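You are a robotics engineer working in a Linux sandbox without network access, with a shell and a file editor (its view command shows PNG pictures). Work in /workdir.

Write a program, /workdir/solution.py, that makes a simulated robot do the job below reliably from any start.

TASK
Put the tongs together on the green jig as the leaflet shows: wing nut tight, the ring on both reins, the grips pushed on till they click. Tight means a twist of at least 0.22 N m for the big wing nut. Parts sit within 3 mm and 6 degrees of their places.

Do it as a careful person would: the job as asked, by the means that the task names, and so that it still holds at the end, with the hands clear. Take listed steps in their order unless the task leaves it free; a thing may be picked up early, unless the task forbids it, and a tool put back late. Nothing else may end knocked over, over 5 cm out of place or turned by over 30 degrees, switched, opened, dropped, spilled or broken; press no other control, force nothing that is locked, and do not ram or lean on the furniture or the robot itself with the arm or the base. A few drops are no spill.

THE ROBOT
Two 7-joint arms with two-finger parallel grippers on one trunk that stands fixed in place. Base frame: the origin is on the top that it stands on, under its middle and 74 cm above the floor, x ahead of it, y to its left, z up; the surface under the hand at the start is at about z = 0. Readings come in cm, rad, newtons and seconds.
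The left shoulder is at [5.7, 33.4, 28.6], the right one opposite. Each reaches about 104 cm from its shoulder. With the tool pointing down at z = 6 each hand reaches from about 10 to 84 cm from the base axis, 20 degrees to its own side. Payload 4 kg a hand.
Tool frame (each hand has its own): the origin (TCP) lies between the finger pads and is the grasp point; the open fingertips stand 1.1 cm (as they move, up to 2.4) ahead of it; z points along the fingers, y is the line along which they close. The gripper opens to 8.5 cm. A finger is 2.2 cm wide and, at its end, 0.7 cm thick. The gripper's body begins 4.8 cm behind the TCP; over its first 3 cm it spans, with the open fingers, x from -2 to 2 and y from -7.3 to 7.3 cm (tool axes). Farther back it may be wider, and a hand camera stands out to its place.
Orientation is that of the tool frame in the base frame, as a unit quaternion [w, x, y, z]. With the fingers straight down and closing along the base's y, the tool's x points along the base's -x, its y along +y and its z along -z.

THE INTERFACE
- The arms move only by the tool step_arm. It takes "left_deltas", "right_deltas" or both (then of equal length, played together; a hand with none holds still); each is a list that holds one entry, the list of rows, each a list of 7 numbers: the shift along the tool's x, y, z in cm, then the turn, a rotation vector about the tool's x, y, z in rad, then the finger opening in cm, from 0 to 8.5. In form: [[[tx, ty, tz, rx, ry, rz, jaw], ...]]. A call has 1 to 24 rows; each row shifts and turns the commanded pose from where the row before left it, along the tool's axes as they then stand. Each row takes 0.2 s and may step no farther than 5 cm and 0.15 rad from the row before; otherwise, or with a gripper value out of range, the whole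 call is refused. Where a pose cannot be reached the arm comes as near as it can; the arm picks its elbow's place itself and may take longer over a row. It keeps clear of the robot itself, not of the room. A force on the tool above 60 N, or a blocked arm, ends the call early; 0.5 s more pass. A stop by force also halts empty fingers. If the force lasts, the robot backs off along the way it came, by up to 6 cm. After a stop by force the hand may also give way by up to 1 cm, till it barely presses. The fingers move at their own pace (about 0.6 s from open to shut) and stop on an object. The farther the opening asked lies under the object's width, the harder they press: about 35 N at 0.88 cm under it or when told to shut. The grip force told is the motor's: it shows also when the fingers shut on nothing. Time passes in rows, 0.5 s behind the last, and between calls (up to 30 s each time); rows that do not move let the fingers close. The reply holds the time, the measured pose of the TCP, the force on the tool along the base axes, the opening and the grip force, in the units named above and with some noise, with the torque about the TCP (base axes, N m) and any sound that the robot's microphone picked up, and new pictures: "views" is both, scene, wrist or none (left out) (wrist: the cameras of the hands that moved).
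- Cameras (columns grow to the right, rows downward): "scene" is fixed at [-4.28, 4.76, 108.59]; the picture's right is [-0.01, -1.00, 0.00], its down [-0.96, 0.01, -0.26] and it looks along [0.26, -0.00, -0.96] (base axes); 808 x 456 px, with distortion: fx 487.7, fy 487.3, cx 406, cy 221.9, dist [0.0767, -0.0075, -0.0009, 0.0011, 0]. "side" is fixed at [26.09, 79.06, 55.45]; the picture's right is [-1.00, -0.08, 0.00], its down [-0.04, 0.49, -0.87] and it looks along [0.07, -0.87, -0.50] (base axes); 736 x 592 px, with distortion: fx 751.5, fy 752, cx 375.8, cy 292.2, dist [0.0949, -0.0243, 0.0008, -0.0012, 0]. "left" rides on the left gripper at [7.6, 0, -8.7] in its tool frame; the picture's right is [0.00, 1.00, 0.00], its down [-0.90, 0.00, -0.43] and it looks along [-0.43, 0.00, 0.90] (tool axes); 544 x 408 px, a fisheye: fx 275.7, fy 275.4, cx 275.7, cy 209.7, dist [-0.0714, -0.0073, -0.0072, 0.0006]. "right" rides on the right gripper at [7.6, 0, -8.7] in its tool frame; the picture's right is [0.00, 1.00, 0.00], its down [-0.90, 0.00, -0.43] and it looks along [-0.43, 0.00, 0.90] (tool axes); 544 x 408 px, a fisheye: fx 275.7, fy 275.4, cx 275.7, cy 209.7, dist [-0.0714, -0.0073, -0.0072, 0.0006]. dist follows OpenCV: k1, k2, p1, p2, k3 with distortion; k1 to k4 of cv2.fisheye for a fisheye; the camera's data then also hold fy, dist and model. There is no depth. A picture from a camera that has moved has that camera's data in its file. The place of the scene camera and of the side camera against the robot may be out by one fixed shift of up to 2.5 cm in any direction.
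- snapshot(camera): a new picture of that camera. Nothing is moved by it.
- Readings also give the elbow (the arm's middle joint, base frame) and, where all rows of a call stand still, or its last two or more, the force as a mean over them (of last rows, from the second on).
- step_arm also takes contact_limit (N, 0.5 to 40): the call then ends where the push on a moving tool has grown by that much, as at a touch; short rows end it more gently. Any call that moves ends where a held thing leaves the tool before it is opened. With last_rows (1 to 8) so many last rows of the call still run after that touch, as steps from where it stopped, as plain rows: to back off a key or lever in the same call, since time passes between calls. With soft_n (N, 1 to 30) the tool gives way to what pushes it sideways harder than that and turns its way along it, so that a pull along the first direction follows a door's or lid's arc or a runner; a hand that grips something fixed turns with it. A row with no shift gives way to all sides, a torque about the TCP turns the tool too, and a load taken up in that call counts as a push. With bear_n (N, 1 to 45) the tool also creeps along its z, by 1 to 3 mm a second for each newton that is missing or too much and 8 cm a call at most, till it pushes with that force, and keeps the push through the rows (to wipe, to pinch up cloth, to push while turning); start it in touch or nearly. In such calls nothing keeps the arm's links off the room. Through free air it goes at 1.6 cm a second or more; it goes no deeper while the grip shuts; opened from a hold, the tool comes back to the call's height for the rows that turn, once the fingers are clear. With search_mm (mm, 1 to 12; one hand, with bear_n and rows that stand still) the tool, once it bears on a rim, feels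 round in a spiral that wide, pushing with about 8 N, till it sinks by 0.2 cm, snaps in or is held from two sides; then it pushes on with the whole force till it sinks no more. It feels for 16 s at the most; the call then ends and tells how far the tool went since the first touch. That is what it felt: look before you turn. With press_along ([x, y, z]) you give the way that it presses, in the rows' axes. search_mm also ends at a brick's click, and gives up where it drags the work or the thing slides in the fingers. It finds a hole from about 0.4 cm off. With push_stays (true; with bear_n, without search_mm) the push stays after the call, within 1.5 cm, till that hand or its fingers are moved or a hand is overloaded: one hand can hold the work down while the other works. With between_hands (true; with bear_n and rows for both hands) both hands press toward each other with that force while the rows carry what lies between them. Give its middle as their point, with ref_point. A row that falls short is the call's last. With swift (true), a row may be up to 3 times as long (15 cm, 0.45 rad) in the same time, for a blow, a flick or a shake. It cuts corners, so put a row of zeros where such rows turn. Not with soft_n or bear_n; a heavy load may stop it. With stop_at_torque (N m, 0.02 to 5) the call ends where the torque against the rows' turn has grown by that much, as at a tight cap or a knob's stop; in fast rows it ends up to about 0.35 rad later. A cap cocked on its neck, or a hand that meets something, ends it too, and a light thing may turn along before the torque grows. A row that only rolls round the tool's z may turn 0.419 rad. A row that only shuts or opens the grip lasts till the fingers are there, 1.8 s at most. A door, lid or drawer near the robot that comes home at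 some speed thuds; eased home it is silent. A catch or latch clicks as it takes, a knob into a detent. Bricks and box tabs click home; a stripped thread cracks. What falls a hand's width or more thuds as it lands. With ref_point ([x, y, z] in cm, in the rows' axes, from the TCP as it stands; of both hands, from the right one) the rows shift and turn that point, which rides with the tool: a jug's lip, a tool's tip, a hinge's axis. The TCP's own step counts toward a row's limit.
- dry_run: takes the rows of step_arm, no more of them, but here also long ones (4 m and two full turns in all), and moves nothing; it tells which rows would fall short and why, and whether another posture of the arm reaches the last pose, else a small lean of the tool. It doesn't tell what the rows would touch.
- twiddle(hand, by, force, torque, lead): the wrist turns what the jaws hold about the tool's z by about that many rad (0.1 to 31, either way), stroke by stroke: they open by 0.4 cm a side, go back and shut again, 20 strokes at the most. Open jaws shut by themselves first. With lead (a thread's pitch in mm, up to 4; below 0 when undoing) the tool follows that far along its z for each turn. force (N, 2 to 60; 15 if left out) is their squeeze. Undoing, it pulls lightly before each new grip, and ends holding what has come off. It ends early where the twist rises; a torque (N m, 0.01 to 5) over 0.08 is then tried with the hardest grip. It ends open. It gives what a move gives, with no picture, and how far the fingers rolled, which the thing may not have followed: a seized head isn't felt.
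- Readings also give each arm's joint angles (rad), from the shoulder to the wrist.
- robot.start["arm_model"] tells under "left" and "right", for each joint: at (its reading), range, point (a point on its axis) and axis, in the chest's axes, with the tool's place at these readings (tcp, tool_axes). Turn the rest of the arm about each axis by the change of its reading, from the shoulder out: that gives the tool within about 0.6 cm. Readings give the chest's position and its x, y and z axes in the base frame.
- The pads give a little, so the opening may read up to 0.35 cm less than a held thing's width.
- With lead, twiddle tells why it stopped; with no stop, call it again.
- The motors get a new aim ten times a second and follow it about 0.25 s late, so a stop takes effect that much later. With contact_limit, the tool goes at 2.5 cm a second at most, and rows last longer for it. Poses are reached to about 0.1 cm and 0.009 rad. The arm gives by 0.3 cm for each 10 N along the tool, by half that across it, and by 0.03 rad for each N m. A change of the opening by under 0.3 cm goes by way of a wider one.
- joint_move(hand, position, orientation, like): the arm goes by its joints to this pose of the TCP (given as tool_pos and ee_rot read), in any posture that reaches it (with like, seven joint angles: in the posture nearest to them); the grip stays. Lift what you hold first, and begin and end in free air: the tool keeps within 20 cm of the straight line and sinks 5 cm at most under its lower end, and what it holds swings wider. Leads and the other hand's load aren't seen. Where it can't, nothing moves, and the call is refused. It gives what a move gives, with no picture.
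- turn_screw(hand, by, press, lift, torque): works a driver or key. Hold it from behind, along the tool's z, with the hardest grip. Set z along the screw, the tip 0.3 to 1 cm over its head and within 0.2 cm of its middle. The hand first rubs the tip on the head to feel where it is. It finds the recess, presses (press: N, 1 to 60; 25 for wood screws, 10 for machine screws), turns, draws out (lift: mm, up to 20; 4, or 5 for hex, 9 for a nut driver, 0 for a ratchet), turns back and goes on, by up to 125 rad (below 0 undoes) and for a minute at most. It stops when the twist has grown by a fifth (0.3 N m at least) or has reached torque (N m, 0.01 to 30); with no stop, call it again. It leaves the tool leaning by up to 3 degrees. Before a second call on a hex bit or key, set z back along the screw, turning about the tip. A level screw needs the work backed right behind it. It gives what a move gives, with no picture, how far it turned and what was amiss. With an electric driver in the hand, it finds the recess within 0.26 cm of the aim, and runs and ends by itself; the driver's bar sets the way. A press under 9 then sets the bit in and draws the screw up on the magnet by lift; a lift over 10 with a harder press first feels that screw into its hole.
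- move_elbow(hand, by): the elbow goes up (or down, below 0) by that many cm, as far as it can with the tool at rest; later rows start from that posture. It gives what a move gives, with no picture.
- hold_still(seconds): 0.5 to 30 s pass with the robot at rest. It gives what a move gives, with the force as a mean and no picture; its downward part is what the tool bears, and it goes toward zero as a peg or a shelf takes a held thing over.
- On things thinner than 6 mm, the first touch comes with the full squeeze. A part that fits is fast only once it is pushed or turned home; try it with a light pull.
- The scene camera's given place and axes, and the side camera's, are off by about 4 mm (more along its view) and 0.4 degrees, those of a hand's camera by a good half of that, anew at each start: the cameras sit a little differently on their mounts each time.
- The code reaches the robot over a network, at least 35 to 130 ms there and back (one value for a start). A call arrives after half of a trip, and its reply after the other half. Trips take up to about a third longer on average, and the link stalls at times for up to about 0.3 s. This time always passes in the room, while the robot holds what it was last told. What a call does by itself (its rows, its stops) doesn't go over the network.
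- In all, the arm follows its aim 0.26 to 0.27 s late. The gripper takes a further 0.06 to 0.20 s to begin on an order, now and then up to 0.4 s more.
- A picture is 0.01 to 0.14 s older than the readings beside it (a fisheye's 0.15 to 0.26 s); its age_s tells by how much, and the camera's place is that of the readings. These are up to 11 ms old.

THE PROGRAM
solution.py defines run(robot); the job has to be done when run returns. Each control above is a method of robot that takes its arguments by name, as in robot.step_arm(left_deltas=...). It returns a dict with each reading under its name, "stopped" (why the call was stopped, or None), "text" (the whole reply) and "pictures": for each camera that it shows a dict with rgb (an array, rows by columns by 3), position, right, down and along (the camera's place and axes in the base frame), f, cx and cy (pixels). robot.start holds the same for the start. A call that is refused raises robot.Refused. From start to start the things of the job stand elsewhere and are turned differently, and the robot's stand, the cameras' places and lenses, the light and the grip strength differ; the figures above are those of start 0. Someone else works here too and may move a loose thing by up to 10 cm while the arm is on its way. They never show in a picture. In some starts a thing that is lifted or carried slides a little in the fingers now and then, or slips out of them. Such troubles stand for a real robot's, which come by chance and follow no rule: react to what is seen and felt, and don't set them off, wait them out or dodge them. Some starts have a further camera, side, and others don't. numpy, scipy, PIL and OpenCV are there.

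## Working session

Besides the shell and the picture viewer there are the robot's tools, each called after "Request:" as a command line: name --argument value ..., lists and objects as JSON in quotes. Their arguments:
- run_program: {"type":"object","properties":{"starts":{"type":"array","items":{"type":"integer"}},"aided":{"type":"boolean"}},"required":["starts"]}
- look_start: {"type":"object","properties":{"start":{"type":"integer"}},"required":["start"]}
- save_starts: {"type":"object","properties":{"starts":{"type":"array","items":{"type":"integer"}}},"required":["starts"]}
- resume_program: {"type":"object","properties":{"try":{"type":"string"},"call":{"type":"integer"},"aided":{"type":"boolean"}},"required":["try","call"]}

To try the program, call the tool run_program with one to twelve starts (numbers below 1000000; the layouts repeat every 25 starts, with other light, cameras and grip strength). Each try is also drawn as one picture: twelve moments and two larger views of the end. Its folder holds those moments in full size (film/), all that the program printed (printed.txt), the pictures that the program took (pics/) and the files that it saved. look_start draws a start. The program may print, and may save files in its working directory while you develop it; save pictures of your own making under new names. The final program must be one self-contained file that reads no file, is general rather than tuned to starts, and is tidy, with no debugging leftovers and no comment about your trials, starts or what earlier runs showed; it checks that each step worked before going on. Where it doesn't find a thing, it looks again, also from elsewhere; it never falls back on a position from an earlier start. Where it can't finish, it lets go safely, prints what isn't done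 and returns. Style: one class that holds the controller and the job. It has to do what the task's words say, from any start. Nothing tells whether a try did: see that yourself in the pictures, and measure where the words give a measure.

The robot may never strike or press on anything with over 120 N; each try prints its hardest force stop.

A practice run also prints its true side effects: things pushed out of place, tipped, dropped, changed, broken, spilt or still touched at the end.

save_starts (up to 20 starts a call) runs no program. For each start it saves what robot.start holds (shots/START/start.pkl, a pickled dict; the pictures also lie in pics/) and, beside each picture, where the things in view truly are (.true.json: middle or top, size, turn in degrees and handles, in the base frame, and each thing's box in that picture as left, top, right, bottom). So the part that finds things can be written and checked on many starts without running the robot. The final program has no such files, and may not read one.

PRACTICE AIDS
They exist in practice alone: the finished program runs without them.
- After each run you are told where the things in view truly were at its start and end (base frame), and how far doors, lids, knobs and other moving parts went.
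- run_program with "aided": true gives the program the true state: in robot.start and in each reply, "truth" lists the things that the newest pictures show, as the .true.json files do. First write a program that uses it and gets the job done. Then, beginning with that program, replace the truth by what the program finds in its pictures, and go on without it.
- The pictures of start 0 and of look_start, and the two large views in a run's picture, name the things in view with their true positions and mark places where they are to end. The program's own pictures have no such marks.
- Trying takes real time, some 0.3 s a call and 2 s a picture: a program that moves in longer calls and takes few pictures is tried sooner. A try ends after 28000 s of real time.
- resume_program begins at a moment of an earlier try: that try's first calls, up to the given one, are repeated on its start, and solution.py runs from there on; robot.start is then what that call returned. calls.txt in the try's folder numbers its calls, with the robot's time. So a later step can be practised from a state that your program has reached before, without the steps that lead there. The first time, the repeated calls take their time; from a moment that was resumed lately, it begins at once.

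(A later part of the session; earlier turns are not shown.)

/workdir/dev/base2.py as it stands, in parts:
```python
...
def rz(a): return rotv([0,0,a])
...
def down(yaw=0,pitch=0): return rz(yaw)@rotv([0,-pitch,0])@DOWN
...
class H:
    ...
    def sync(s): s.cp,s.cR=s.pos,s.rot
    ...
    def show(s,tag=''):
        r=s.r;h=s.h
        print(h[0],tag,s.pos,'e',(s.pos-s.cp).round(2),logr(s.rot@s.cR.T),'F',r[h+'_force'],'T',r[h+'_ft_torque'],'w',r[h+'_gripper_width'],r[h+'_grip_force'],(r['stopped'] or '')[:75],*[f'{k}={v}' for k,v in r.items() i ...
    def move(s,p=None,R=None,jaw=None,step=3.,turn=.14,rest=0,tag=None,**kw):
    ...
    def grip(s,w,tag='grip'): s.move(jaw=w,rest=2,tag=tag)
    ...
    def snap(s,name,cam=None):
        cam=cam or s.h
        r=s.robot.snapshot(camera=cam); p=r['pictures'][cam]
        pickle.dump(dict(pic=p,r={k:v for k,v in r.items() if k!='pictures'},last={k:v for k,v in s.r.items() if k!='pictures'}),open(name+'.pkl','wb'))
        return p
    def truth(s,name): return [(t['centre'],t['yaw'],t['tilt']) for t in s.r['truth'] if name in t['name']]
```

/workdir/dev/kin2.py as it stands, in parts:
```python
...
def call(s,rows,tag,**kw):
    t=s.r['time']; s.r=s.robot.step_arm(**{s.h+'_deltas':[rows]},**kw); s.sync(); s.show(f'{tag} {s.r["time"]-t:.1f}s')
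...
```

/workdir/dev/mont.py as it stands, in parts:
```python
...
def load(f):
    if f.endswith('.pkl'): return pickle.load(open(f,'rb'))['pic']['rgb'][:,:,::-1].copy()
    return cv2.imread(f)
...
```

```bash
cd /workdir; cat dev/cam.py dev/meas.py dev/m_jig.py dev/m3.py
```

```text
import pickle,numpy as np,cv2
from scipy.spatial.transform import Rotation as Rot
def rotv(v): return Rot.from_rotvec(v).as_matrix()
def rz(a): return rotv([0,0,a])
class V:
    def __init__(s,pic,cal=np.zeros(6)):
        s.pic=pic; s.rgb=pic['rgb']; s.K=np.array([pic['f'],pic['fy']]); s.c=np.array([pic['cx'],pic['cy']]); s.d=np.array(pic['dist']); s.fish=pic['model']=='fisheye'
        s.R0=Rot.from_matrix(np.array([pic['right'],pic['down'],pic['along']]).T).as_matrix(); s.p0=np.array(pic['position'],float); s.setcal(cal)
    def setcal(s,cal): s.R=s.R0@rotv(cal[3:6]); s.p=s.p0+s.R0@cal[:3]; return s
    def proj(s,P):
        q=(np.asarray(P,float)-s.p)@s.R
        if s.fish:
            r=np.hypot(q[...,0],q[...,1])+1e-12; t=np.arctan2(r,q[...,2]); t2=t*t; k=s.d
            td=t*(1+t2*(k[0]+t2*(k[1]+t2*(k[2]+t2*k[3]))))
            return q[...,:2]*(td/r)[...,None]*s.K+s.c
        x,y=q[...,0]/q[...,2],q[...,1]/q[...,2]; r2=x*x+y*y; k1,k2,p1,p2,k3=s.d
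        g=1+r2*(k1+r2*(k2+r2*k3))
        return np.stack([x*g+2*p1*x*y+p2*(r2+2*x*x),y*g+p1*(r2+2*y*y)+2*p2*x*y],-1)*s.K+s.c
    def ray(s,uv):
        uv=np.asarray(uv,float).reshape(-1,1,2); K=np.array([[s.K[0],0,s.c[0]],[0,s.K[1],s.c[1]],[0,0,1]])
        n=(cv2.fisheye.undistortPoints if s.fish else cv2.undistortPoints)(uv,K,s.d).reshape(-1,2)
        d=np.c_[n,np.ones(len(n))]@s.R.T
        return d/np.linalg.norm(d,axis=1)[:,None]
    def onz(s,uv,z):
        d=s.ray(uv); return s.p+d*((z-s.p[2])/d[:,2])[:,None]
    def plane(s,o,ex,ey,xr,yr,res):
        X,Y=np.meshgrid(np.arange(xr[0],xr[1],res),np.arange(yr[0],yr[1],res))
        uv=s.proj(np.asarray(o)+X[...,None]*np.asarray(ex)+Y[...,None]*np.asarray(ey)).astype(np.float32)
        return cv2.remap(s.rgb,uv[...,0],uv[...,1],cv2.INTER_CUBIC)
def lv(f,cal=np.zeros(6)):
    d=pickle.load(open(f,'rb')); v=V(d['pic'],cal); v.r=d['r']; v.last=d['last']; return v
def grid(im,xr,yr,res,step=1.0):
    im=im.copy(); ov=im.copy()
    for x in np.arange(np.ceil(xr[0]/step)*step,xr[1],step):
        c=int(round((x-xr[0])/res)); cv2.line(ov,(c,0),(c,im.shape[0]),(0,255,255),1); cv2.putText(im,'%g'%round(x,2),(c+2,10),0,.35,(255,255,0),1)
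    for y in np.arange(np.ceil(yr[0]/step)*step,yr[1],step):
        c=int(round((y-yr[0])/res)); cv2.line(ov,(0,c),(im.shape[1],c),(0,255,255),1); cv2.putText(im,'%g'%round(y,2),(2,c-2),0,.35,(255,255,0),1)
    return cv2.addWeighted(im,.7,ov,.3,0)
from cam import *
from scipy.spatial import ConvexHull
from scipy.optimize import least_squares
def box(x0,x1,y0,y1,z0,z1): return np.array([[x,y,z] for x in(x0,x1) for y in(y0,y1) for z in(z0,z1)],float)
def prism(r,z0,z1,n=24,c=(0,0),ph=0):
    a=np.arange(n)*2*np.pi/n+ph
    return np.array([[c[0]+r*np.cos(t),c[1]+r*np.sin(t),z] for z in(z0,z1) for t in a])
def seg(a,b,n=8):
    t=(np.arange(n)+.5)/n; a=np.array(a,float);b=np.array(b,float)
    return np.c_[a+t[:,None]*(b-a),np.tile((b-a)/np.linalg.norm(b-a),(n,1))]
def loop(P,n=8): return np.vstack([seg(P[i],P[(i+1)%len(P)],n) for i in range(len(P))])
def rect(x0,x1,y0,y1,z,n=8): return loop([[x0,y0,z],[x1,y0,z],[x1,y1,z],[x0,y1,z]],n)
def circ(r,z,c=(0,0),n=24):
    a=np.arange(n)*2*np.pi/n
    return np.c_[c[0]+r*np.cos(a),c[1]+r*np.sin(a),np.full(n,z),-np.sin(a),np.cos(a),np.zeros(n)]
def boxedges(x0,x1,y0,y1,z0,z1,n=6,bottom=True):
    e=[rect(x0,x1,y0,y1,z1,n)]+[seg([x,y,z0],[x,y,z1],n) for x in(x0,x1) for y in(y0,y1)]
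    if bottom: e.append(rect(x0,x1,y0,y1,z0,n))
    return np.vstack(e)
def hidden(P,cam,solids,eps=.04):
    h=np.zeros(len(P),bool)
    for S in solids:
        E=ConvexHull(S).equations; a=P@E[:,:3].T+E[:,3]+eps; b=(cam-P)@E[:,:3].T
        with np.errstate(all='ignore'): t=-a/b
        lo=np.where(b<0,t,-np.inf).max(1); hi=np.where(b>0,t,np.inf).min(1)
        h|=(np.maximum(lo,0)<np.minimum(hi,1))
    return h
def fingermask(uv): return ((uv[:,1]>243)&((uv[:,0]<195)|(uv[:,0]>358)))|(uv[:,1]>355)|(uv[:,1]<5)|(uv[:,0]<5)|(uv[:,0]>538)|(np.hypot(uv[:,0]-275,uv[:,1]-209)>255)
def feat(v):
    if not hasattr(v,'F'):
        l=v.rgb.astype(np.float32)
        v.F=np.dstack([l.mean(2),2.5*(l[...,0]-l[...,1]),2*(l[...,0]-l[...,2])]).astype(np.float32)
    return v.F
def search(v,uv,n,W):
    s=np.arange(-W-1,W+1.01,.25); q=(uv[:,None]+s[None,:,None]*n[:,None]).astype(np.float32)
    pr=cv2.remap(feat(v),q[...,0],q[...,1],cv2.INTER_CUBIC)
    g=np.linalg.norm(pr[:,8:]-pr[:,:-8],axis=2)/(pr[:,:,0].mean(1,keepdims=True)+20)*.4; s=s[4:-4]
    pk=np.zeros_like(g); pk[:,1:-1]=g[:,1:-1]*((g[:,1:-1]>=g[:,2:])&(g[:,1:-1]>=g[:,:-2]))
    i=(pk*np.exp(-.5*(s/W)**2)).argmax(1); return s[i],pk[np.arange(len(i)),i]
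def fit(views,model,par,free,Ws=(6,4,3,2,2),calfree=True,verbose=True):
    """par: dict incl. x,y,yaw ; views carry .key for calibration"""
    def world(p):
        E,S=model(p); R=rz(p['yaw']); o=np.array([p['x'],p['y'],p.get('z',0)])
        return E[:,:3]@R.T+o,E[:,3:]@R.T,[s@R.T+o for s in S]
    def cal(p,v): return np.array([p.get(f'{v.key}{i}',0) for i in range(6)])
    for W in Ws:
        P,T,S=world(par); obs=[]
        for v in views:
            v.setcal(cal(par,v)); uv=v.proj(P); t=v.proj(P+.01*T)-uv; t/=np.linalg.norm(t,axis=1)[:,None]; n=t[:,::-1]*[1,-1]
            ok=~hidden(P,v.p,S)&~fingermask(uv); i=np.where(ok)[0]
            s,g=search(v,uv[i],n[i],W); k=g>.06; i=i[k]
            obs.append((i,uv[i]+s[k,None]*n[i],n[i],np.minimum(g[k]/.25,1)))
        def res(x):
            p=dict(par,**dict(zip(free,x))); E=model(p)[0]; P=E[:,:3]@rz(p['yaw']).T+[p['x'],p['y'],p.get('z',0)]
            return np.concatenate([((v.setcal(cal(p,v)).proj(P[i])-q)*n).sum(1)*w for v,(i,q,n,w) in zip(views,obs)]+[.3*(x-x0)])
        x0=np.array([par.get(k,0) for k in free],float)
        o=least_squares(res,x0,loss='cauchy',f_scale=W/5,max_nfev=12); par=dict(par,**dict(zip(free,o.x)))
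    if verbose: print('med',np.median(np.abs(o.fun)).round(3),len(o.fun),{k:round(float(par[k]),4 if k[-1] in '345' or k=='yaw' else 3) for k in free})
    P,T,S=world(par); ims=[]
    for v in views:
        v.setcal(cal(par,v)); uv=v.proj(P); ok=~hidden(P,v.p,S)
        ims.append(overlay(v,uv[ok]))
    return par,ims
def overlay(v,uv,size=(600,420)):
    g=uv[~fingermask(uv)]; lo=g.min(0)-8; hi=g.max(0)+8; c=(lo+hi)/2; k=min(size[0]/(hi-lo)[0],size[1]/(hi-lo)[1],8)
    M=np.array([[-k,0,size[0]/2+k*c[0]],[0,-k,size[1]/2+k*c[1]]])
    im=cv2.warpAffine(np.ascontiguousarray(v.rgb[:,:,::-1]),M,size,flags=cv2.INTER_CUBIC)
    for p in uv@M[:,:2].T+M[:,2]: cv2.circle(im,tuple(np.round(p*8).astype(int).tolist()),8,(255,0,255),-1,cv2.LINE_AA,3)
    return im
def lvs(d,names,key):
    vs=[lv(d+k+'.pkl') for k in names]
    for v in vs: v.key=key
    return vs
from meas import *; from mont import mont
def jig(p):
    g=lambda k:p[k]
    E=[rect(g('x0'),g('x1'),-g('w'),g('w'),g('pz'),20),rect(g('x0'),g('x1'),-g('w'),g('w'),0,20)]
    S=[box(g('x0'),g('x1'),-g('w'),g('w'),0,g('pz'))]
    b=g('b'); E.append(boxedges(-b,b,-b,b,g('pz'),g('bz'),10)); S.append(box(-b,b,-b,b,0,g('bz')))
    E.append(rect(-b,b,-b,b,g('rimz'),10)); k=g('k'); E.append(rect(-k,k,-k,k,g('bz'),8))
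    for x in (g('hxa'),g('hxb')):
        for y in (-g('hy'),g('hy')):
            E.append(loop(prism(g('hr'),0,g('hz'),6,(x,y),np.pi/6)[6:],2)); S.append(prism(g('hr'),0,g('hz'),6,(x,y),np.pi/6))
    c=(g('ca'),g('cb'),-g('cw'),g('cw'),g('pz'),g('cz')); E.append(boxedges(*c,8)); S.append(box(*c))
    return np.vstack(E),S
if __name__=='__main__':
    d='/workdir/runs/004_start1/'
    vs=lvs(d,['j0','j1','j7','j11','j6','j10','j12','j14'],'R')
    par=dict(x=39.55,y=-0.85,yaw=-np.pi/2,x0=-4.55,x1=15.8,w=4.9,pz=.6,b=2,bz=3.0,rimz=2.5,k=1.0,hxa=-3.5,hxb=10.3,hy=3.85,hr=.6,hz=.95,ca=12.6,cb=14.6,cw=3.6,cz=3.6,R0=.2,R1=.1)
    C=[f'R{i}' for i in range(6)]
    par,ims=fit(vs,jig,par,['x','y','yaw']+C,(8,6,4))
    allp=[k for k in par if k[0]!='R']
    par,ims=fit(vs,jig,par,allp+C,(8,6,4,3))
    vs=lvs(d,['j%d'%i for i in range(15)],'R')+lvs(d,['lj0','lj1','lj3'],'L')
    par,ims=fit(vs[-3:],jig,par,[f'L{i}' for i in range(6)],(8,6,4,3))
    par,ims=fit(vs,jig,par,allp+C+[f'L{i}' for i in range(6)],(4,3,2,2))
    pickle.dump(par,open('/workdir/dev/jig1.par','wb'))
    mont([ims[i] for i in (3,8,13,5,9,15)],3,'/tmp/a.png')
from meas import *; from mont import mont
d='/workdir/runs/004_start1/'
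J=pickle.load(open('jig1.par','rb')); C={k:v for k,v in J.items() if k[0] in 'RL'}
def bar(A,B,wa,wb,ha,hb,n=8):
    A=np.array(A,float);B=np.array(B,float)
    Pa=[A+[0,sy*wa,sz*ha] for sy in(-1,1) for sz in(-1,1)]; Pb=[B+[0,sy*wb,sz*hb] for sy in(-1,1) for sz in(-1,1)]
    return np.vstack([seg(a,b,n) for a,b in zip(Pa,Pb)]),np.array(Pa+Pb)
def half(p):
    g=lambda k:p[k]; H=g('H')
    E=[circ(g('br'),-H),circ(g('br'),g('bt')),circ(g('hr'),-H,n=16),circ(g('hr'),g('bt'),n=16)]; S=[prism(g('br'),-H,g('bt'))]
    j=(g('j0'),g('j1'),g('jy0'),g('jy1'),-H,H); E.append(boxedges(*j,8)); S.append(box(*j))
    K=[([g('ax'),g('ay'),g('az')],g('aw'),g('ah')),([g('bx'),g('by'),g('bz')],g('bw'),g('bh')),([g('cx'),g('ry'),0],g('cw'),g('ch')),([g('dx'),g('ry'),0],g('dw'),g('dh'))]
    for a,b in zip(K,K[1:]):
        e,s=bar(a[0],b[0],a[1],b[1],a[2],b[2],16 if b is K[-1] else 6); E.append(e); S.append(s)
    e,s=bar([g('dx'),g('ry'),0],[g('ex')-.4,g('ry'),0],g('tw'),g('tw'),0,0); E.append(e)
    E.append(seg([g('ex'),g('ry')-.05,0],[g('ex'),g('ry')+.05,0],3)); E.append(seg([g('dx'),g('ry')-.2,g('dh')],[g('dx'),g('ry')+.2,g('dh')],3));E.append(seg([g('dx'),g('ry')-.2,-g('dh')],[g('dx'),g('ry')+.2,-g('dh')],3))
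    return np.vstack(E),S
def pair(p):
    E,S=half(p); F=np.array([1,-1,-1]); o=np.array([0,-p['sep'],0]); o2=np.array([p['dx2'],p['sep'],0]); R=rz(p['a2'])
    return np.vstack([np.c_[E[:,:3]+o,E[:,3:]],np.c_[(E[:,:3]*F)@R.T+o2,(E[:,3:]*F)@R.T]]),[s+o for s in S]+[(s*F)@R.T+o2 for s in S]
vs=lvs(d,['t0','t1','t2','t5','t6','t7','t8','t9'],'R')
R=rz(np.radians(-72)); o=np.array([20.8,-6.9,0])+R@[-6.4,0.1,0]
par=dict(C,x=o[0],y=o[1],z=2.6,yaw=np.radians(-72),sep=2.15,dx2=0,a2=0,H=1,br=1.6,bt=-.12,hr=.56,j0=-7.5,j1=-2.2,jy0=.2,jy1=1.05,ax=2.7,ay=-.95,az=-.45,aw=.45,ah=.45,bx=5.2,by=-1.7,bz=-.2,bw=.42,bh=.42,cx=8,ry=-2.3,cw=.4,ch=.4,dx=19.8,dw=.38,dh=.38,ex=23.6,tw=.3)
par,ims=fit(vs,pair,par,['x','y','yaw','sep','dx2','a2'],(4,3,2))
par,ims=fit(vs,pair,par,[k for k in par if k not in C],(3,2,2,1.5))
mont([ims[i] for i in (1,2,3,4,5,6)],3,'/tmp/a.png')
```

View /workdir/start0/pics/000_scene.png

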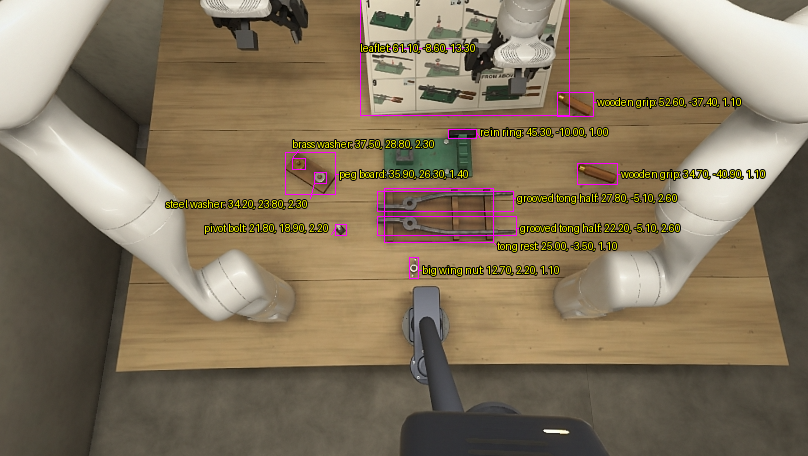

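View /workdir/start0/pics/000_side.png

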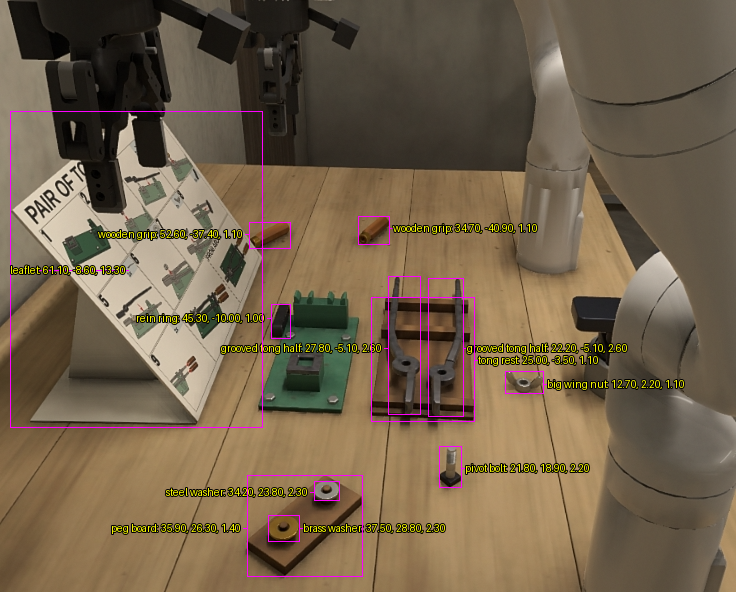

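```bash
cd /workdir; cat dev/mont.py; ls runs/011_start1 runs/011_start1/pics | head -50; tail -n 25 runs/011_start1/printed.txt | cut -c1-420
```

```text
import sys,pickle,cv2,numpy as np
def load(f):
    if f.endswith('.pkl'): return pickle.load(open(f,'rb'))['pic']['rgb'][:,:,::-1].copy()
    return cv2.imread(f)
def mont(ims,cols,out,scale=1.0):
    ims=[cv2.resize(i,None,fx=scale,fy=scale,interpolation=cv2.INTER_CUBIC if scale>1 else cv2.INTER_AREA) for i in ims]
    H=max(i.shape[0] for i in ims);W=max(i.shape[1] for i in ims)
    rows=(len(ims)+cols-1)//cols
    o=np.zeros((rows*H,cols*W,3),np.uint8)
    for k,i in enumerate(ims): o[k//cols*H:k//cols*H+i.shape[0],k%cols*W:k%cols*W+i.shape[1]]=i
    cv2.imwrite(out,o)
if __name__=='__main__':
    mont([load(f) for f in sys.argv[4:]],int(sys.argv[2]),sys.argv[1],float(sys.argv[3]))
runs/011_start1:
calls.txt
film
film.png
n_held.pkl
n_in.pkl
n_open.pkl
n_over.pkl
n_pre.pkl
n_side.pkl
n_turned.pkl
pics
printed.txt
solution.py

runs/011_start1/pics:
151_right.json
151_right.png
154_right.json
154_right.png
162_right.json
162_right.png
165_right.json
165_right.png
170_right.json
170_right.png
172_right.json
172_right.png
173_side.json
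173_side.png
r grip [41.13 -5.25  6.49] e [-0.02  0.1   0.01] [0. 0. 0.] F [0.8, 0.2, -0.5] T [0.02, 0.0, 0.0] w 1.75 0.1 
r jm [ 34.99 -29.98  18.02] e [-0.01  0.02  0.02] [-0.001 -0.001  0.   ] F [-0.3, 0.5, 0.8] T [0.04, 0.03, 0.03] w 1.75 0.1 
l jm [34.47 25.56 12.01] e [-0.03 -0.04  0.01] [-0.001 -0.003 -0.   ] F [0.1, 0.2, 0.2] T [0.0, 0.01, 0.02] w 3.47 0.0 
l grip [34.54 25.51  4.38] e [-0.09 -0.05 -0.04] [0.003 0.002 0.004] F [1.1, 0.4, 0.3] T [0.0, 0.01, 0.0] w 2.33 44.1 
l jm [39.47 -0.95 12.99] e [-0.02  0.02 -0.01] [-0.003 -0.    -0.001] F [-0.2, -0.5, -0.3] T [0.0, -0.02, -0.01] w 2.33 43.5 
l search 6.3s [39.45 -1.13  8.43] e [0. 0. 0.] [0. 0. 0.] F [0.7, -0.1, 1.1] T [0.01, 0.0, -0.01] w 2.33 43.5 stopped in row 2 (left hand): it sank and bears again, or is held from two  the left tool went since the first touch=[-0.04, -0.2, -1.36]
l grip [39.47 -1.16  8.42] e [ 0.02 -0.03 -0.01] [-0.003 -0.    -0.   ] F [0.4, -0.7, 0.1] T [-0.02, 0.0, -0.05] w 3.5 0.1 
l jm [34.97 29.99 17.97] e [-0.03 -0.01 -0.03] [ 0.001 -0.004  0.003] F [-1.0, 0.1, -0.5] T [0.04, 0.04, -0.01] w 3.5 0.0 
r jm [ 32.55 -30.04  11.99] e [-0.05 -0.04 -0.01] [-0.003 -0.     0.003] F [-0.8, 0.2, 0.4] T [0.04, 0.01, -0.04] w 1.75 0.0 
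r grip [ 32.55 -30.07   2.64] e [-0.09  0.04  0.13] [-0.001  0.001  0.   ] F [-0.4, 0.0, -0.8] T [0.0, -0.01, -0.02] w 1.73 43.7 
r jm [39.47 -0.96 13.98] e [-0.02  0.01 -0.02] [ 0.    -0.004  0.   ] F [0.2, -0.7, 0.4] T [-0.03, -0.02, 0.02] w 1.73 44.0 
[{'name': 'pivot bolt', 'centre': [39.5, -1.0, 5.5], 'size': [1.7, 1.7, 4.3], 'yaw': 90.0, 'tilt': 0, 'foot_top_z': [3.3, 7.7]}, {'name': 'grooved tong half', 'centre': [38.9, -9.2, 5.1], 'size': [2.0, 4.3, 31.3], 'yaw': -100.0, 'tilt': 90, 'foot_top_z': [4.0, 6.1]}, {'name': 'brass washer', 'centre': [39.5, -1.1, 5.0], 'size': [2.6, 2.6, 0.2], 'yaw': -90.0, 'tilt': 0, 'foot_top_z': [4.9, 5.2]}, {'name': 'grooved ton
NUT OVER
r search 18.2s [39.93 -1.21 10.01] e [0. 0. 0.] [0. 0. 0.] F [-1.4, 4.3, 3.3] T [0.21, -0.03, -0.01] w 1.7 43.7  the right tool went since the first touch=[0.4, -0.18, 0.22]
[([39.9, -1.2, 8.3], 179.0, 5)] [([39.7, -1.1, 5.6], 90.0, 5)]
r turn 2.5s [39.75 -1.46 10.  ] e [0. 0. 0.] [0. 0. 0.] F [-4.0, 1.1, 1.6] T [-0.02, 0.12, 0.04] w 1.7 43.8 
[([39.7, -1.4, 8.3], 111.0, 5)] [([39.6, -1.2, 5.6], 89.0, 5)]
r turn 2.4s [39.68 -1.39  9.98] e [0. 0. 0.] [0. 0. 0.] F [-4.1, 1.3, 4.2] T [-0.01, 0.19, 0.05] w 1.7 44.0 
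[([39.7, -1.4, 8.3], 42.0, 4)] [([39.6, -1.2, 5.6], 90.0, 4)]
r turn 2.3s [39.79 -1.39 10.04] e [0. 0. 0.] [0. 0. 0.] F [-3.5, 1.2, 5.4] T [0.03, 0.17, 0.06] w 1.7 44.0 
[([39.9, -1.4, 8.3], -26.0, 6)] [([39.7, -1.2, 5.6], 89.0, 6)]
r turn 2.4s [39.69 -1.45 10.05] e [0. 0. 0.] [0. 0. 0.] F [-4.2, 2.1, 4.1] T [0.0, 0.2, 0.03] w 1.7 43.6 
[([39.7, -1.5, 8.2], -95.0, 6)] [([39.6, -1.2, 5.6], 90.0, 6)]
r grip [39.68 -1.46 10.04] e [-0.01 -0.01 -0.01] [-0.001 -0.001 -0.001] F [-0.1, -0.5, 0.8] T [0.01, -0.01, 0.03] w 5.99 0.1 
[([39.5, -1.0, 8.2], -94.0, 0)] [([39.5, -1.0, 5.5], 90.0, 0)]
```

```bash
cd /workdir; cat dev/base2.py dev/kin2.py > solution.py; cat >> solution.py <<'E'
def run(robot):
    robot.start0=robot.start
    R=H(robot,'right'); R.jaw=0
    R.show('start')
    R.move(R.cp-1.2*Z,step=.15,contact_limit=3,tag='down'); print(R.truth('nut'),R.truth('bolt'))
    R.call([[0,0,0,0,0,0,0]]*4,'bear',bear_n=4,soft_n=1); print(R.truth('nut'),R.truth('bolt'))
    for k in range(3):
        R.call([[0,0,0,0,0,.2,0]]*6,'turn',bear_n=4,soft_n=1); print(R.truth('nut'),R.truth('bolt'))
    for k in range(3):
        t=R.r['time']; R.r=robot.twiddle(hand='right',by=6.28,force=20,torque=.3,lead=1.5); R.sync(); R.show(f'tw {R.r["time"]-t:.1f}'); print(R.r['text'][:400])
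        R.snap('tw%d'%k); R.r=robot.hold_still(seconds=.5); print(R.truth('nut'),R.truth('bolt'))
    R.snap('n_side','side')
E
```

```text
(no output)
```

Request:
resume_program --try "runs/011_start1" --call 132 --aided true

```text
start 1: the program ran to its end; ended at 325 s after 15 calls; force stops 0; side effects: none; picture: runs/012_start1/film.png
truly, at the start (base frame, cm): pivot bolt middle [40.5, 17.0, 2.2], turned 108.0 degrees; grooved tong half middle [18.6, -9.3, 2.6], turned -119.0 degrees; brass washer middle [36.8, 31.2, 2.3], turned -112.0 degrees; grooved tong half middle [23.9, -7.6, 2.6], turned 124.0 degrees; steel washer middle [34.5, 25.6, 2.3], turned -112.0 degrees; rein ring middle [49.2, 9.3, 1.0], turned -179.0 degrees; big wing nut middle [36.5, -20.7, 1.1], turned 66.0 degrees; wooden grip middle [27.4, -47.6, 1.1], turned -78.0 degrees; wooden grip middle [39.6, -38.2, 1.1], turned -103.0 degrees; leaflet middle [67.2, -13.1, 13.3], turned -93.0 degrees; peg board middle [35.6, 28.4, 1.4], turned -112.0 degrees; tong rest middle [20.8, -6.9, 1.1], turned -72.0 degrees
truly, at the end (base frame, cm): pivot bolt middle [39.5, -1.0, 5.5], turned 88.0 degrees; grooved tong half middle [38.9, -9.1, 5.1], turned -90.0 degrees; brass washer middle [39.5, -1.0, 5.0], turned -90.0 degrees; grooved tong half middle [40.1, -9.1, 5.1], turned 83.0 degrees; steel washer middle [39.5, -1.0, 6.2], turned -90.0 degrees; rein ring middle [49.2, 9.3, 1.0], turned -179.0 degrees; big wing nut middle [39.5, -1.0, 8.2], turned -60.0 degrees; wooden grip middle [27.4, -47.6, 1.1], turned -78.0 degrees; wooden grip middle [39.6, -38.2, 1.1], turned -103.0 degrees; peg board middle [35.6, 28.4, 1.4], turned -112.0 degrees; tong rest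 middle [20.8, -6.9, 1.1], turned -72.0 degrees; leaflet middle [67.2, -13.1, 13.3], turned -93.0 degrees

r bear 1.3s [39.5  -1.    9.82] e [0. 0. 0.] [0. 0. 0.] F [0.0, -0.9, 4.6] T [-0.06, 0.05, -0.01] w 1.74 44.1 
[([39.4, -1.0, 8.3], 180.0, 0)] [([39.4, -1.0, 5.5], 90.0, 0)]
r turn 2.4s [39.49 -1.06  9.79] e [0. 0. 0.] [0. 0. 0.] F [-0.1, 0.5, 2.6] T [-0.02, -0.02, -0.01] w 1.74 43.7 
[([39.5, -1.0, 8.2], 111.0, 0)] [([39.5, -1.0, 5.5], 89.0, 0)]
r turn 2.4s [39.44 -1.02  9.76] e [0. 0. 0.] [0. 0. 0.] F [-0.6, 0.3, 4.6] T [-0.03, 0.01, 0.02] w 1.74 44.2 
[([39.5, -1.0, 8.2], 42.0, 0)] [([39.5, -1.0, 5.5], 88.0, 0)]
r turn 2.5s [39.45 -0.96  9.72] e [0. 0. 0.] [0. 0. 0.] F [-0.7, -0.5, 6.4] T [-0.12, 0.01, 0.01] w 1.74 43.8 
[([39.5, -1.0, 8.2], -27.0, 0)] [([39.5, -1.0, 5.5], 88.0, 0)]
r tw 32.2 [39.56 -1.03  9.59] e [0. 0. 0.] [0. 0. 0.] F [-0.2, -0.1, 0.6] T [-0.03, 0.01, 0.03] w 2.65 0.1  fingers rolled=6.283 strokes=4
time: 257.9
left_tool_pos: [35.02, 30.01, 18.02]
left_ee_rot: [0.0, -0.706, 0.708, 0.001]
left_force: [-0.2, -0.4, 0.1]
left_mean force: [-0.05, 0.04, 0.04]
left_ft_torque: [0.03, 0.01, 0.0]
left_gripper_width: 3.5
left_grip_force: 0.1
left_joint angles: [-0.654, 0.246, -0.887, 2.147, 0.255, 0.855, 1.185]
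left_elbow: [13.29, 39.46, 69.68]
right_tool_pos: [39.56, -1.03, 9.59]
right_ee_rot: [-0.002,
[([39.5, -1.0, 8.2], -59.0, 0)] [([39.5, -1.0, 5.5], 87.0, 0)]
r tw 31.6 [39.58 -1.07  9.53] e [0. 0. 0.] [0. 0. 0.] F [0.5, 0.5, 0.7] T [0.0, 0.01, 0.02] w 2.89 0.1  fingers rolled=6.283 strokes=4
time: 290.6
left_tool_pos: [35.02, 30.01, 18.02]
left_ee_rot: [0.0, -0.706, 0.708, 0.001]
left_force: [-0.3, 0.2, 0.4]
left_mean force: [0.08, 0.06, 0.06]
left_ft_torque: [0.02, 0.0, -0.01]
left_gripper_width: 3.5
left_grip_force: 0.1
left_joint angles: [-0.653, 0.244, -0.887, 2.147, 0.253, 0.855, 1.185]
left_elbow: [13.29, 39.46, 69.68]
right_tool_pos: [39.58, -1.07, 9.53]
right_ee_rot: [-0.003, 
[([39.5, -1.0, 8.2], -59.0, 0)] [([39.5, -1.0, 5.5], 88.0, 0)]
r tw 31.9 [39.58 -1.05  9.42] e [0. 0. 0.] [0. 0. 0.] F [-0.1, 0.7, 0.3] T [-0.01, 0.01, 0.01] w 2.89 0.0  fingers rolled=6.283 strokes=4
time: 323.6
left_tool_pos: [35.02, 30.01, 18.02]
left_ee_rot: [0.0, -0.706, 0.708, 0.001]
left_force: [1.1, 0.0, 0.0]
left_mean force: [0.03, 0.11, 0.21]
left_ft_torque: [0.0, -0.02, -0.02]
left_gripper_width: 3.5
left_grip_force: 0.1
left_joint angles: [-0.653, 0.244, -0.887, 2.147, 0.253, 0.855, 1.185]
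left_elbow: [13.29, 39.46, 69.68]
right_tool_pos: [39.58, -1.05, 9.42]
right_ee_rot: [-0.006, 
[([39.5, -1.0, 8.2], -60.0, 0)] [([39.5, -1.0, 5.5], 88.0, 0)]
```

```bash
cd /workdir; python -c "
import pickle
s=pickle.load(open('shots/1/start.pkl','rb'))
print(s['arm_model']['right']['range'],s['arm_model']['left']['range']); print([k for k in s])"
cat dev/base2.py dev/kin2.py > solution.py; cat >> solution.py <<'E'
def run(robot):
    robot.start0=robot.start
    R=H(robot,'right'); R.jaw=0
    R.move(R.cp-1.2*Z,step=.15,contact_limit=3,tag='down')
    print(R.r['right_joint angles'])
    for k in range(18):
        R.jaw=0
        R.call([[0,0,0,0,0,np.pi/10,0]]*10,'turn',bear_n=3,soft_n=1,stop_at_torque=.12); print(R.truth('nut'),R.truth('bolt'),R.r['right_joint angles'][6],R.truth('half'))
        if R.r['stopped']: print(R.r['stopped']); break
        R.call([[0,0,0,0,0,0,6]]+[[0,0,0,0,0,-np.pi/8,6]]*8+[[0,0,0,0,0,0,6]]*2+[[0,0,0,0,0,0,0]],'back')
    print('SEATED')
    for k in range(12):
        R.call([[0,0,0,0,0,.04,0]]*2+[[0,0,0,0,0,0,0]]*3,'step'); print(R.truth('nut'),R.truth('bolt'),R.truth('half'))
        if abs(R.r['right_ft_torque'][2])>.4: break
    R.snap('n_side','side')
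E
```

```text
[[-3.05433, 3.05433], [-2.19911, 2.19911], [-3.05433, 3.05433], [0.03491, 2.53073], [-3.05433, 3.05433], [-2.04204, 2.04204], [-3.05433, 3.05433]] [[-3.05433, 3.05433], [-2.19911, 2.19911], [-3.05433, 3.05433], [0.03491, 2.53073], [-3.05433, 3.05433], [-2.04204, 2.04204], [-3.05433, 3.05433]]
['stopped', 'text', 'time', 'left_tool_pos', 'left_ee_rot', 'left_force', 'left_ft_torque', 'left_gripper_width', 'left_grip_force', 'left_joint angles', 'left_elbow', 'right_tool_pos', 'right_ee_rot', 'right_force', 'right_ft_torque', 'right_gripper_width', 'right_grip_force', 'right_joint angles', 'right_elbow', 'chest position', 'chest axes', 'pictures', 'arm_model']
```

Request:
resume_program --try "runs/011_start1" --call 132 --aided true

```text
start 1: the program ran to its end; ended at 326 s after 31 calls; force stops 0; side effects: tong washer is still touched; tong nut is still touched; picture: runs/013_start1/film.png
truly, at the start (base frame, cm): pivot bolt middle [40.5, 17.0, 2.2], turned 108.0 degrees; grooved tong half middle [18.6, -9.3, 2.6], turned -119.0 degrees; brass washer middle [36.8, 31.2, 2.3], turned -112.0 degrees; grooved tong half middle [23.9, -7.6, 2.6], turned 124.0 degrees; steel washer middle [34.5, 25.6, 2.3], turned -112.0 degrees; rein ring middle [49.2, 9.3, 1.0], turned -179.0 degrees; big wing nut middle [36.5, -20.7, 1.1], turned 66.0 degrees; wooden grip middle [27.4, -47.6, 1.1], turned -78.0 degrees; wooden grip middle [39.6, -38.2, 1.1], turned -103.0 degrees; leaflet middle [67.2, -13.1, 13.3], turned -93.0 degrees; peg board middle [35.6, 28.4, 1.4], turned -112.0 degrees; tong rest middle [20.8, -6.9, 1.1], turned -72.0 degrees
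truly, at the end (base frame, cm): pivot bolt middle [39.5, -1.0, 5.5], turned 86.0 degrees; grooved tong half middle [38.9, -9.1, 5.1], turned -152.0 degrees; grooved tong half middle [40.1, -9.1, 5.1], turned 43.0 degrees; steel washer middle [39.5, -1.0, 6.2], turned -103.0 degrees; rein ring middle [49.2, 9.3, 1.0], turned -179.0 degrees; big wing nut middle [39.5, -1.0, 7.6], turned 13.0 degrees; wooden grip middle [27.4, -47.6, 1.1], turned -78.0 degrees; wooden grip middle [39.6, -38.2, 1.1], turned -103.0 degrees; peg board middle [35.6, 28.4, 1.4], turned -112.0 degrees; tong rest middle [20.8, -6.9, 1.1], turned -72.0 degrees; leaflet middle [67.2, -13.1, 13.3], turned -93.0 degrees
3.5 
[([39.5, -1.0, 7.6], 59.0, 0)] [([39.5, -1.0, 5.5], 86.0, 0)] [([38.9, -9.1, 5.1], -165.0, 90), ([40.1, -9.2, 5.1], 42.0, 90)]
r step 2.4s [39.51 -1.    8.71] e [0. 0. 0.] [0. 0. 0.] F [0.4, 1.2, -2.7] T [-0.05, -0.02, 0.02] w 1.8 43.6 
[([39.5, -1.0, 7.6], 54.0, 0)] [([39.5, -1.0, 5.5], 86.0, 0)] [([38.9, -9.1, 5.1], -177.0, 90), ([40.1, -9.2, 5.1], 34.0, 90)]
r step 1.5s [39.51 -1.    8.71] e [0. 0. 0.] [0. 0. 0.] F [0.0, 1.4, -0.7] T [-0.08, 0.0, 0.09] w 1.8 43.7 
[([39.5, -1.0, 7.6], 50.0, 0)] [([39.5, -1.0, 5.5], 86.0, 0)] [([38.9, -9.1, 5.1], -173.0, 90), ([40.1, -9.2, 5.1], 42.0, 90)]
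r step 2.4s [39.51 -0.99  8.69] e [0. 0. 0.] [0. 0. 0.] F [-0.4, -1.1, 3.2] T [-0.01, -0.01, 0.05] w 1.8 43.8 
[([39.5, -1.0, 7.6], 45.0, 0)] [([39.5, -1.0, 5.5], 86.0, 0)] [([38.9, -9.1, 5.1], -115.0, 90), ([40.1, -9.2, 5.1], 84.0, 90)]
r step 1.6s [39.51 -0.99  8.69] e [0. 0. 0.] [0. 0. 0.] F [0.4, 0.2, 0.0] T [0.03, -0.01, 0.08] w 1.8 44.2 
[([39.5, -1.0, 7.6], 41.0, 0)] [([39.5, -1.0, 5.5], 86.0, 0)] [([38.9, -9.1, 5.1], -123.0, 90), ([40.1, -9.2, 5.1], 79.0, 90)]
r step 1.5s [39.51 -0.99  8.69] e [0. 0. 0.] [0. 0. 0.] F [-0.3, -0.6, -0.4] T [-0.01, -0.02, 0.07] w 1.8 43.9 
[([39.5, -1.0, 7.6], 36.0, 0)] [([39.5, -1.0, 5.5], 86.0, 0)] [([38.9, -9.1, 5.1], -122.0, 90), ([40.1, -9.2, 5.1], 81.0, 90)]
r step 1.6s [39.51 -0.99  8.69] e [0. 0. 0.] [0. 0. 0.] F [1.0, 0.0, 0.2] T [-0.03, -0.01, 0.07] w 1.8 44.4 
[([39.5, -1.0, 7.6], 31.0, 0)] [([39.5, -1.0, 5.5], 86.0, 0)] [([38.9, -9.1, 5.1], -114.0, 90), ([40.1, -9.2, 5.1], 93.0, 90)]
r step 1.6s [39.54 -1.    8.69] e [0. 0. 0.] [0. 0. 0.] F [-2.7, 0.2, 0.2] T [0.02, 0.1, 0.06] w 1.8 43.9 
[([39.5, -1.0, 7.6], 27.0, 0)] [([39.5, -1.0, 5.5], 86.0, 0)] [([38.9, -9.1, 5.1], -175.0, 90), ([40.1, -9.2, 5.1], 31.0, 90)]
r step 1.6s [39.52 -1.    8.69] e [0. 0. 0.] [0. 0. 0.] F [-1.4, -2.6, -0.5] T [-0.09, 0.03, 0.09] w 1.8 44.1 
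[([39.5, -1.0, 7.6], 22.0, 0)] [([39.5, -1.0, 5.5], 86.0, 0)] [([38.9, -9.1, 5.1], -142.0, 90), ([40.1, -9.1, 5.1], 67.0, 90)]
r step 1.5s [39.52 -0.99  8.69] e [0. 0. 0.] [0. 0. 0.] F [-1.0, -3.3, 0.1] T [-0.17, -0.01, 0.1] w 1.8 43.8 
[([39.5, -1.0, 7.6], 18.0, 0)] [([39.5, -1.0, 5.5], 86.0, 0)] [([38.9, -9.1, 5.1], -153.0, 90), ([40.1, -9.1, 5.1], 54.0, 90)]
r step 1.6s [39.53 -0.99  8.69] e [0. 0. 0.] [0. 0. 0.] F [-0.8, -1.6, -0.2] T [-0.01, -0.01, 0.12] w 1.8 43.7 
[([39.5, -1.0, 7.6], 13.0, 0)] [([39.5, -1.0, 5.5], 86.0, 0)] [([38.9, -9.1, 5.1], -152.0, 90), ([40.1, -9.1, 5.1], 43.0, 90)]
```

```bash
cd /workdir; grep -v '^\[(' runs/013_start1/printed.txt | cut -c1-230 | head -32; grep '^\[(' runs/013_start1/printed.txt | cut -c1-90 | head -10; cat runs/013_start1/calls.txt | tail -n 34 | head -24
```

```text
r down [39.49 -0.97  9.83] e [-0.1   0.11  0.42] [0.    0.002 0.002] F [0.5, -0.7, 0.0] T [0.02, 0.0, 0.0] w 1.74 44.1 stopped in row 7 (right hand): the force on the tool changed by as much as 
[0.515, 0.649, -0.372, 1.737, 0.305, 0.813, 2.11]
r turn 5.3s [39.41 -1.    9.75] e [0. 0. 0.] [0. 0. 0.] F [-0.6, 0.0, 2.6] T [-0.08, 0.01, 0.01] w 1.74 44.1 
r back 4.9s [39.41 -1.    9.72] e [0. 0. 0.] [0. 0. 0.] F [-0.4, 0.6, -0.6] T [0.0, -0.01, -0.01] w 1.74 44.2 
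r turn 5.5s [39.54 -1.    9.64] e [0. 0. 0.] [0. 0. 0.] F [0.3, -0.6, 3.4] T [-0.04, -0.01, 0.05] w 1.74 43.9 
r back 5.1s [39.5  -0.97  9.52] e [0. 0. 0.] [0. 0. 0.] F [-0.3, -1.0, 0.6] T [-0.01, 0.0, 0.02] w 1.79 44.6 
r turn 5.2s [39.5  -1.    9.43] e [0. 0. 0.] [0. 0. 0.] F [0.8, -0.1, 0.2] T [-0.04, -0.05, -0.02] w 1.79 44.2 
r back 5.1s [39.43 -1.08  9.47] e [0. 0. 0.] [0. 0. 0.] F [-0.6, 2.0, 0.7] T [0.06, 0.02, 0.0] w 1.78 43.8 
r turn 5.3s [39.54 -0.98  9.39] e [0. 0. 0.] [0. 0. 0.] F [2.5, -2.1, 1.2] T [-0.08, -0.09, 0.03] w 1.78 43.8 
r back 5.0s [39.57 -1.01  9.34] e [0. 0. 0.] [0. 0. 0.] F [-0.5, 0.5, -0.3] T [0.04, 0.0, 0.0] w 1.8 44.1 
r turn 5.3s [39.46 -1.03  9.27] e [0. 0. 0.] [0. 0. 0.] F [-0.8, -0.4, 3.5] T [-0.05, -0.01, 0.03] w 1.8 44.1 
r back 5.2s [39.46 -1.04  9.12] e [0. 0. 0.] [0. 0. 0.] F [0.1, -0.4, 0.8] T [-0.01, -0.01, -0.03] w 1.8 43.4 
r turn 5.3s [39.54 -0.99  9.03] e [0. 0. 0.] [0. 0. 0.] F [0.6, -2.0, 3.4] T [-0.12, -0.01, 0.06] w 1.8 43.1 
r back 5.7s [39.55 -0.99  9.03] e [0. 0. 0.] [0. 0. 0.] F [-0.6, 0.4, 0.0] T [0.12, 0.01, 0.02] w 1.8 43.6 
r turn 5.3s [39.51 -0.98  8.97] e [0. 0. 0.] [0. 0. 0.] F [-0.6, 0.2, 3.7] T [-0.01, -0.04, -0.02] w 1.8 44.0 
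r back 5.0s [39.5  -0.98  8.91] e [0. 0. 0.] [0. 0. 0.] F [0.0, -0.7, 0.1] T [0.07, -0.02, 0.01] w 1.8 43.9 
r turn 5.3s [39.55 -0.99  8.81] e [0. 0. 0.] [0. 0. 0.] F [0.9, 0.2, 3.3] T [0.0, -0.04, 0.06] w 1.8 44.0 
r back 5.0s [39.5  -0.94  8.76] e [0. 0. 0.] [0. 0. 0.] F [-0.8, -0.6, 0.5] T [0.06, -0.03, 0.06] w 1.8 43.7 
r turn 4.7s [39.5  -0.99  8.7 ] e [0. 0. 0.] [0. 0. 0.] F [0.4, 0.8, 0.0] T [0.01, -0.06, -0.04] w 1.8 44.2 stopped in row 7 (right hand): the torque grew by the amount asked; the com
stopped in row 7 (right hand): the torque grew by the amount asked; the commanded pose is now the measured one
SEATED
r step 1.5s [39.51 -0.99  8.7 ] e [0. 0. 0.] [0. 0. 0.] F [-0.1, -0.6, 0.0] T [0.03, -0.03, 0.07] w 1.8 43.8 
r step 1.6s [39.51 -1.    8.7 ] e [0. 0. 0.] [0. 0. 0.] F [-1.9, 2.0, 3.1] T [-0.02, 0.08, 0.07] w 1.8 43.5 
r step 2.4s [39.51 -1.    8.71] e [0. 0. 0.] [0. 0. 0.] F [0.4, 1.2, -2.7] T [-0.05, -0.02, 0.02] w 1.8 43.6 
r step 1.5s [39.51 -1.    8.71] e [0. 0. 0.] [0. 0. 0.] F [0.0, 1.4, -0.7] T [-0.08, 0.0, 0.09] w 1.8 43.7 
r step 2.4s [39.51 -0.99  8.69] e [0. 0. 0.] [0. 0. 0.] F [-0.4, -1.1, 3.2] T [-0.01, -0.01, 0.05] w 1.8 43.8 
r step 1.6s [39.51 -0.99  8.69] e [0. 0. 0.] [0. 0. 0.] F [0.4, 0.2, 0.0] T [0.03, -0.01, 0.08] w 1.8 44.2 
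r step 1.5s [39.51 -0.99  8.69] e [0. 0. 0.] [0. 0. 0.] F [-0.3, -0.6, -0.4] T [-0.01, -0.02, 0.07] w 1.8 43.9 
r step 1.6s [39.51 -0.99  8.69] e [0. 0. 0.] [0. 0. 0.] F [1.0, 0.0, 0.2] T [-0.03, -0.01, 0.07] w 1.8 44.4 
r step 1.6s [39.54 -1.    8.69] e [0. 0. 0.] [0. 0. 0.] F [-2.7, 0.2, 0.2] T [0.02, 0.1, 0.06] w 1.8 43.9 
r step 1.6s [39.52 -1.    8.69] e [0. 0. 0.] [0. 0. 0.] F [-1.4, -2.6, -0.5] T [-0.09, 0.03, 0.09] w 1.8 44.1 
r step 1.5s [39.52 -0.99  8.69] e [0. 0. 0.] [0. 0. 0.] F [-1.0, -3.3, 0.1] T [-0.17, -0.01, 0.1] w 1.8 43.8 
[([39.5, -1.0, 8.2], 0.0, 0)] [([39.5, -1.0, 5.5], 89.0, 0)] -0.45 [([38.9, -9.1, 5.1], -1
[([39.5, -1.0, 8.1], 179.0, 0)] [([39.5, -1.0, 5.5], 87.0, 0)] -1.045 [([38.9, -9.1, 5.1],
[([39.5, -1.0, 8.1], -1.0, 0)] [([39.5, -1.0, 5.5], 86.0, 0)] -1.37 [([38.9, -9.1, 5.1], -
[([39.5, -1.0, 8.0], 179.0, 0)] [([39.5, -1.0, 5.5], 86.0, 0)] -1.302 [([38.9, -9.1, 5.1],
[([39.5, -1.0, 7.9], -1.0, 0)] [([39.5, -1.0, 5.5], 86.0, 0)] -1.227 [([38.9, -9.1, 5.1], 
[([39.5, -1.0, 7.8], 179.0, 0)] [([39.5, -1.0, 5.5], 86.0, 0)] -1.239 [([38.9, -9.1, 5.1],
[([39.6, -1.0, 7.8], -1.0, 1)] [([39.5, -1.0, 5.5], 86.0, 1)] -1.222 [([38.9, -9.1, 5.1], 
[([39.5, -1.0, 7.7], 179.0, 0)] [([39.5, -1.0, 5.5], 86.0, 0)] -1.234 [([38.9, -9.1, 5.1],
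[([39.5, -1.0, 7.6], 68.0, 0)] [([39.5, -1.0, 5.5], 86.0, 0)] -0.264 [([39.0, -9.1, 5.1], 
[([39.5, -1.0, 7.6], 63.0, 0)] [([39.5, -1.0, 5.5], 86.0, 0)] [([38.9, -9.1, 5.1], -154.0,
130 212.4 s step_arm
131 213.2 s step_arm
132 215.1 s step_arm
133 217.0 s step_arm
134 222.3 s step_arm
135 227.2 s step_arm
136 232.7 s step_arm
137 237.8 s step_arm
138 243.0 s step_arm
139 248.1 s step_arm
140 253.4 s step_arm
141 258.4 s step_arm
142 263.7 s step_arm
143 268.9 s step_arm
144 274.2 s step_arm
145 279.9 s step_arm
146 285.2 s step_arm
147 290.2 s step_arm
148 295.5 s step_arm
149 300.5 s step_arm
150 305.2 s step_arm
151 306.7 s step_arm
152 308.3 s step_arm
153 310.7 s step_arm
```

```bash
cd /workdir; cat dev/base2.py dev/kin2.py > solution.py; cat >> solution.py <<'E'
def run(robot):
    robot.start0=robot.start
    R=H(robot,'right'); R.jaw=0
    R.show('start'); print(R.truth('nut'))
    R.grip(6); R.move(J+Z*9.1,down(0),turn=.14,tag='reset')
    for k in range(5):
        R.grip(0)
        R.call([[0,0,.075/8,0,0,np.pi/8,0]]*8,'turn',stop_at_torque=.1); print(R.truth('nut'),R.truth('bolt'),R.r['right_joint angles'][6])
        if R.r['stopped']: print(R.r['stopped']); break
        R.call([[0,0,0,0,0,0,6]]+[[0,0,0,0,0,-np.pi/8,6]]*8,'back'); R.move(J+Z*9.1,down(0))
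    print('SEATED')
    for k in range(14):
        R.move(R=R.cR@rz(.05),rest=3,tag='step'); print(R.truth('nut'),R.truth('bolt'))
        if abs(R.r['right_ft_torque'][2])>.45: break
    R.snap('n_side','side')
E
```

```text
(no output)
```

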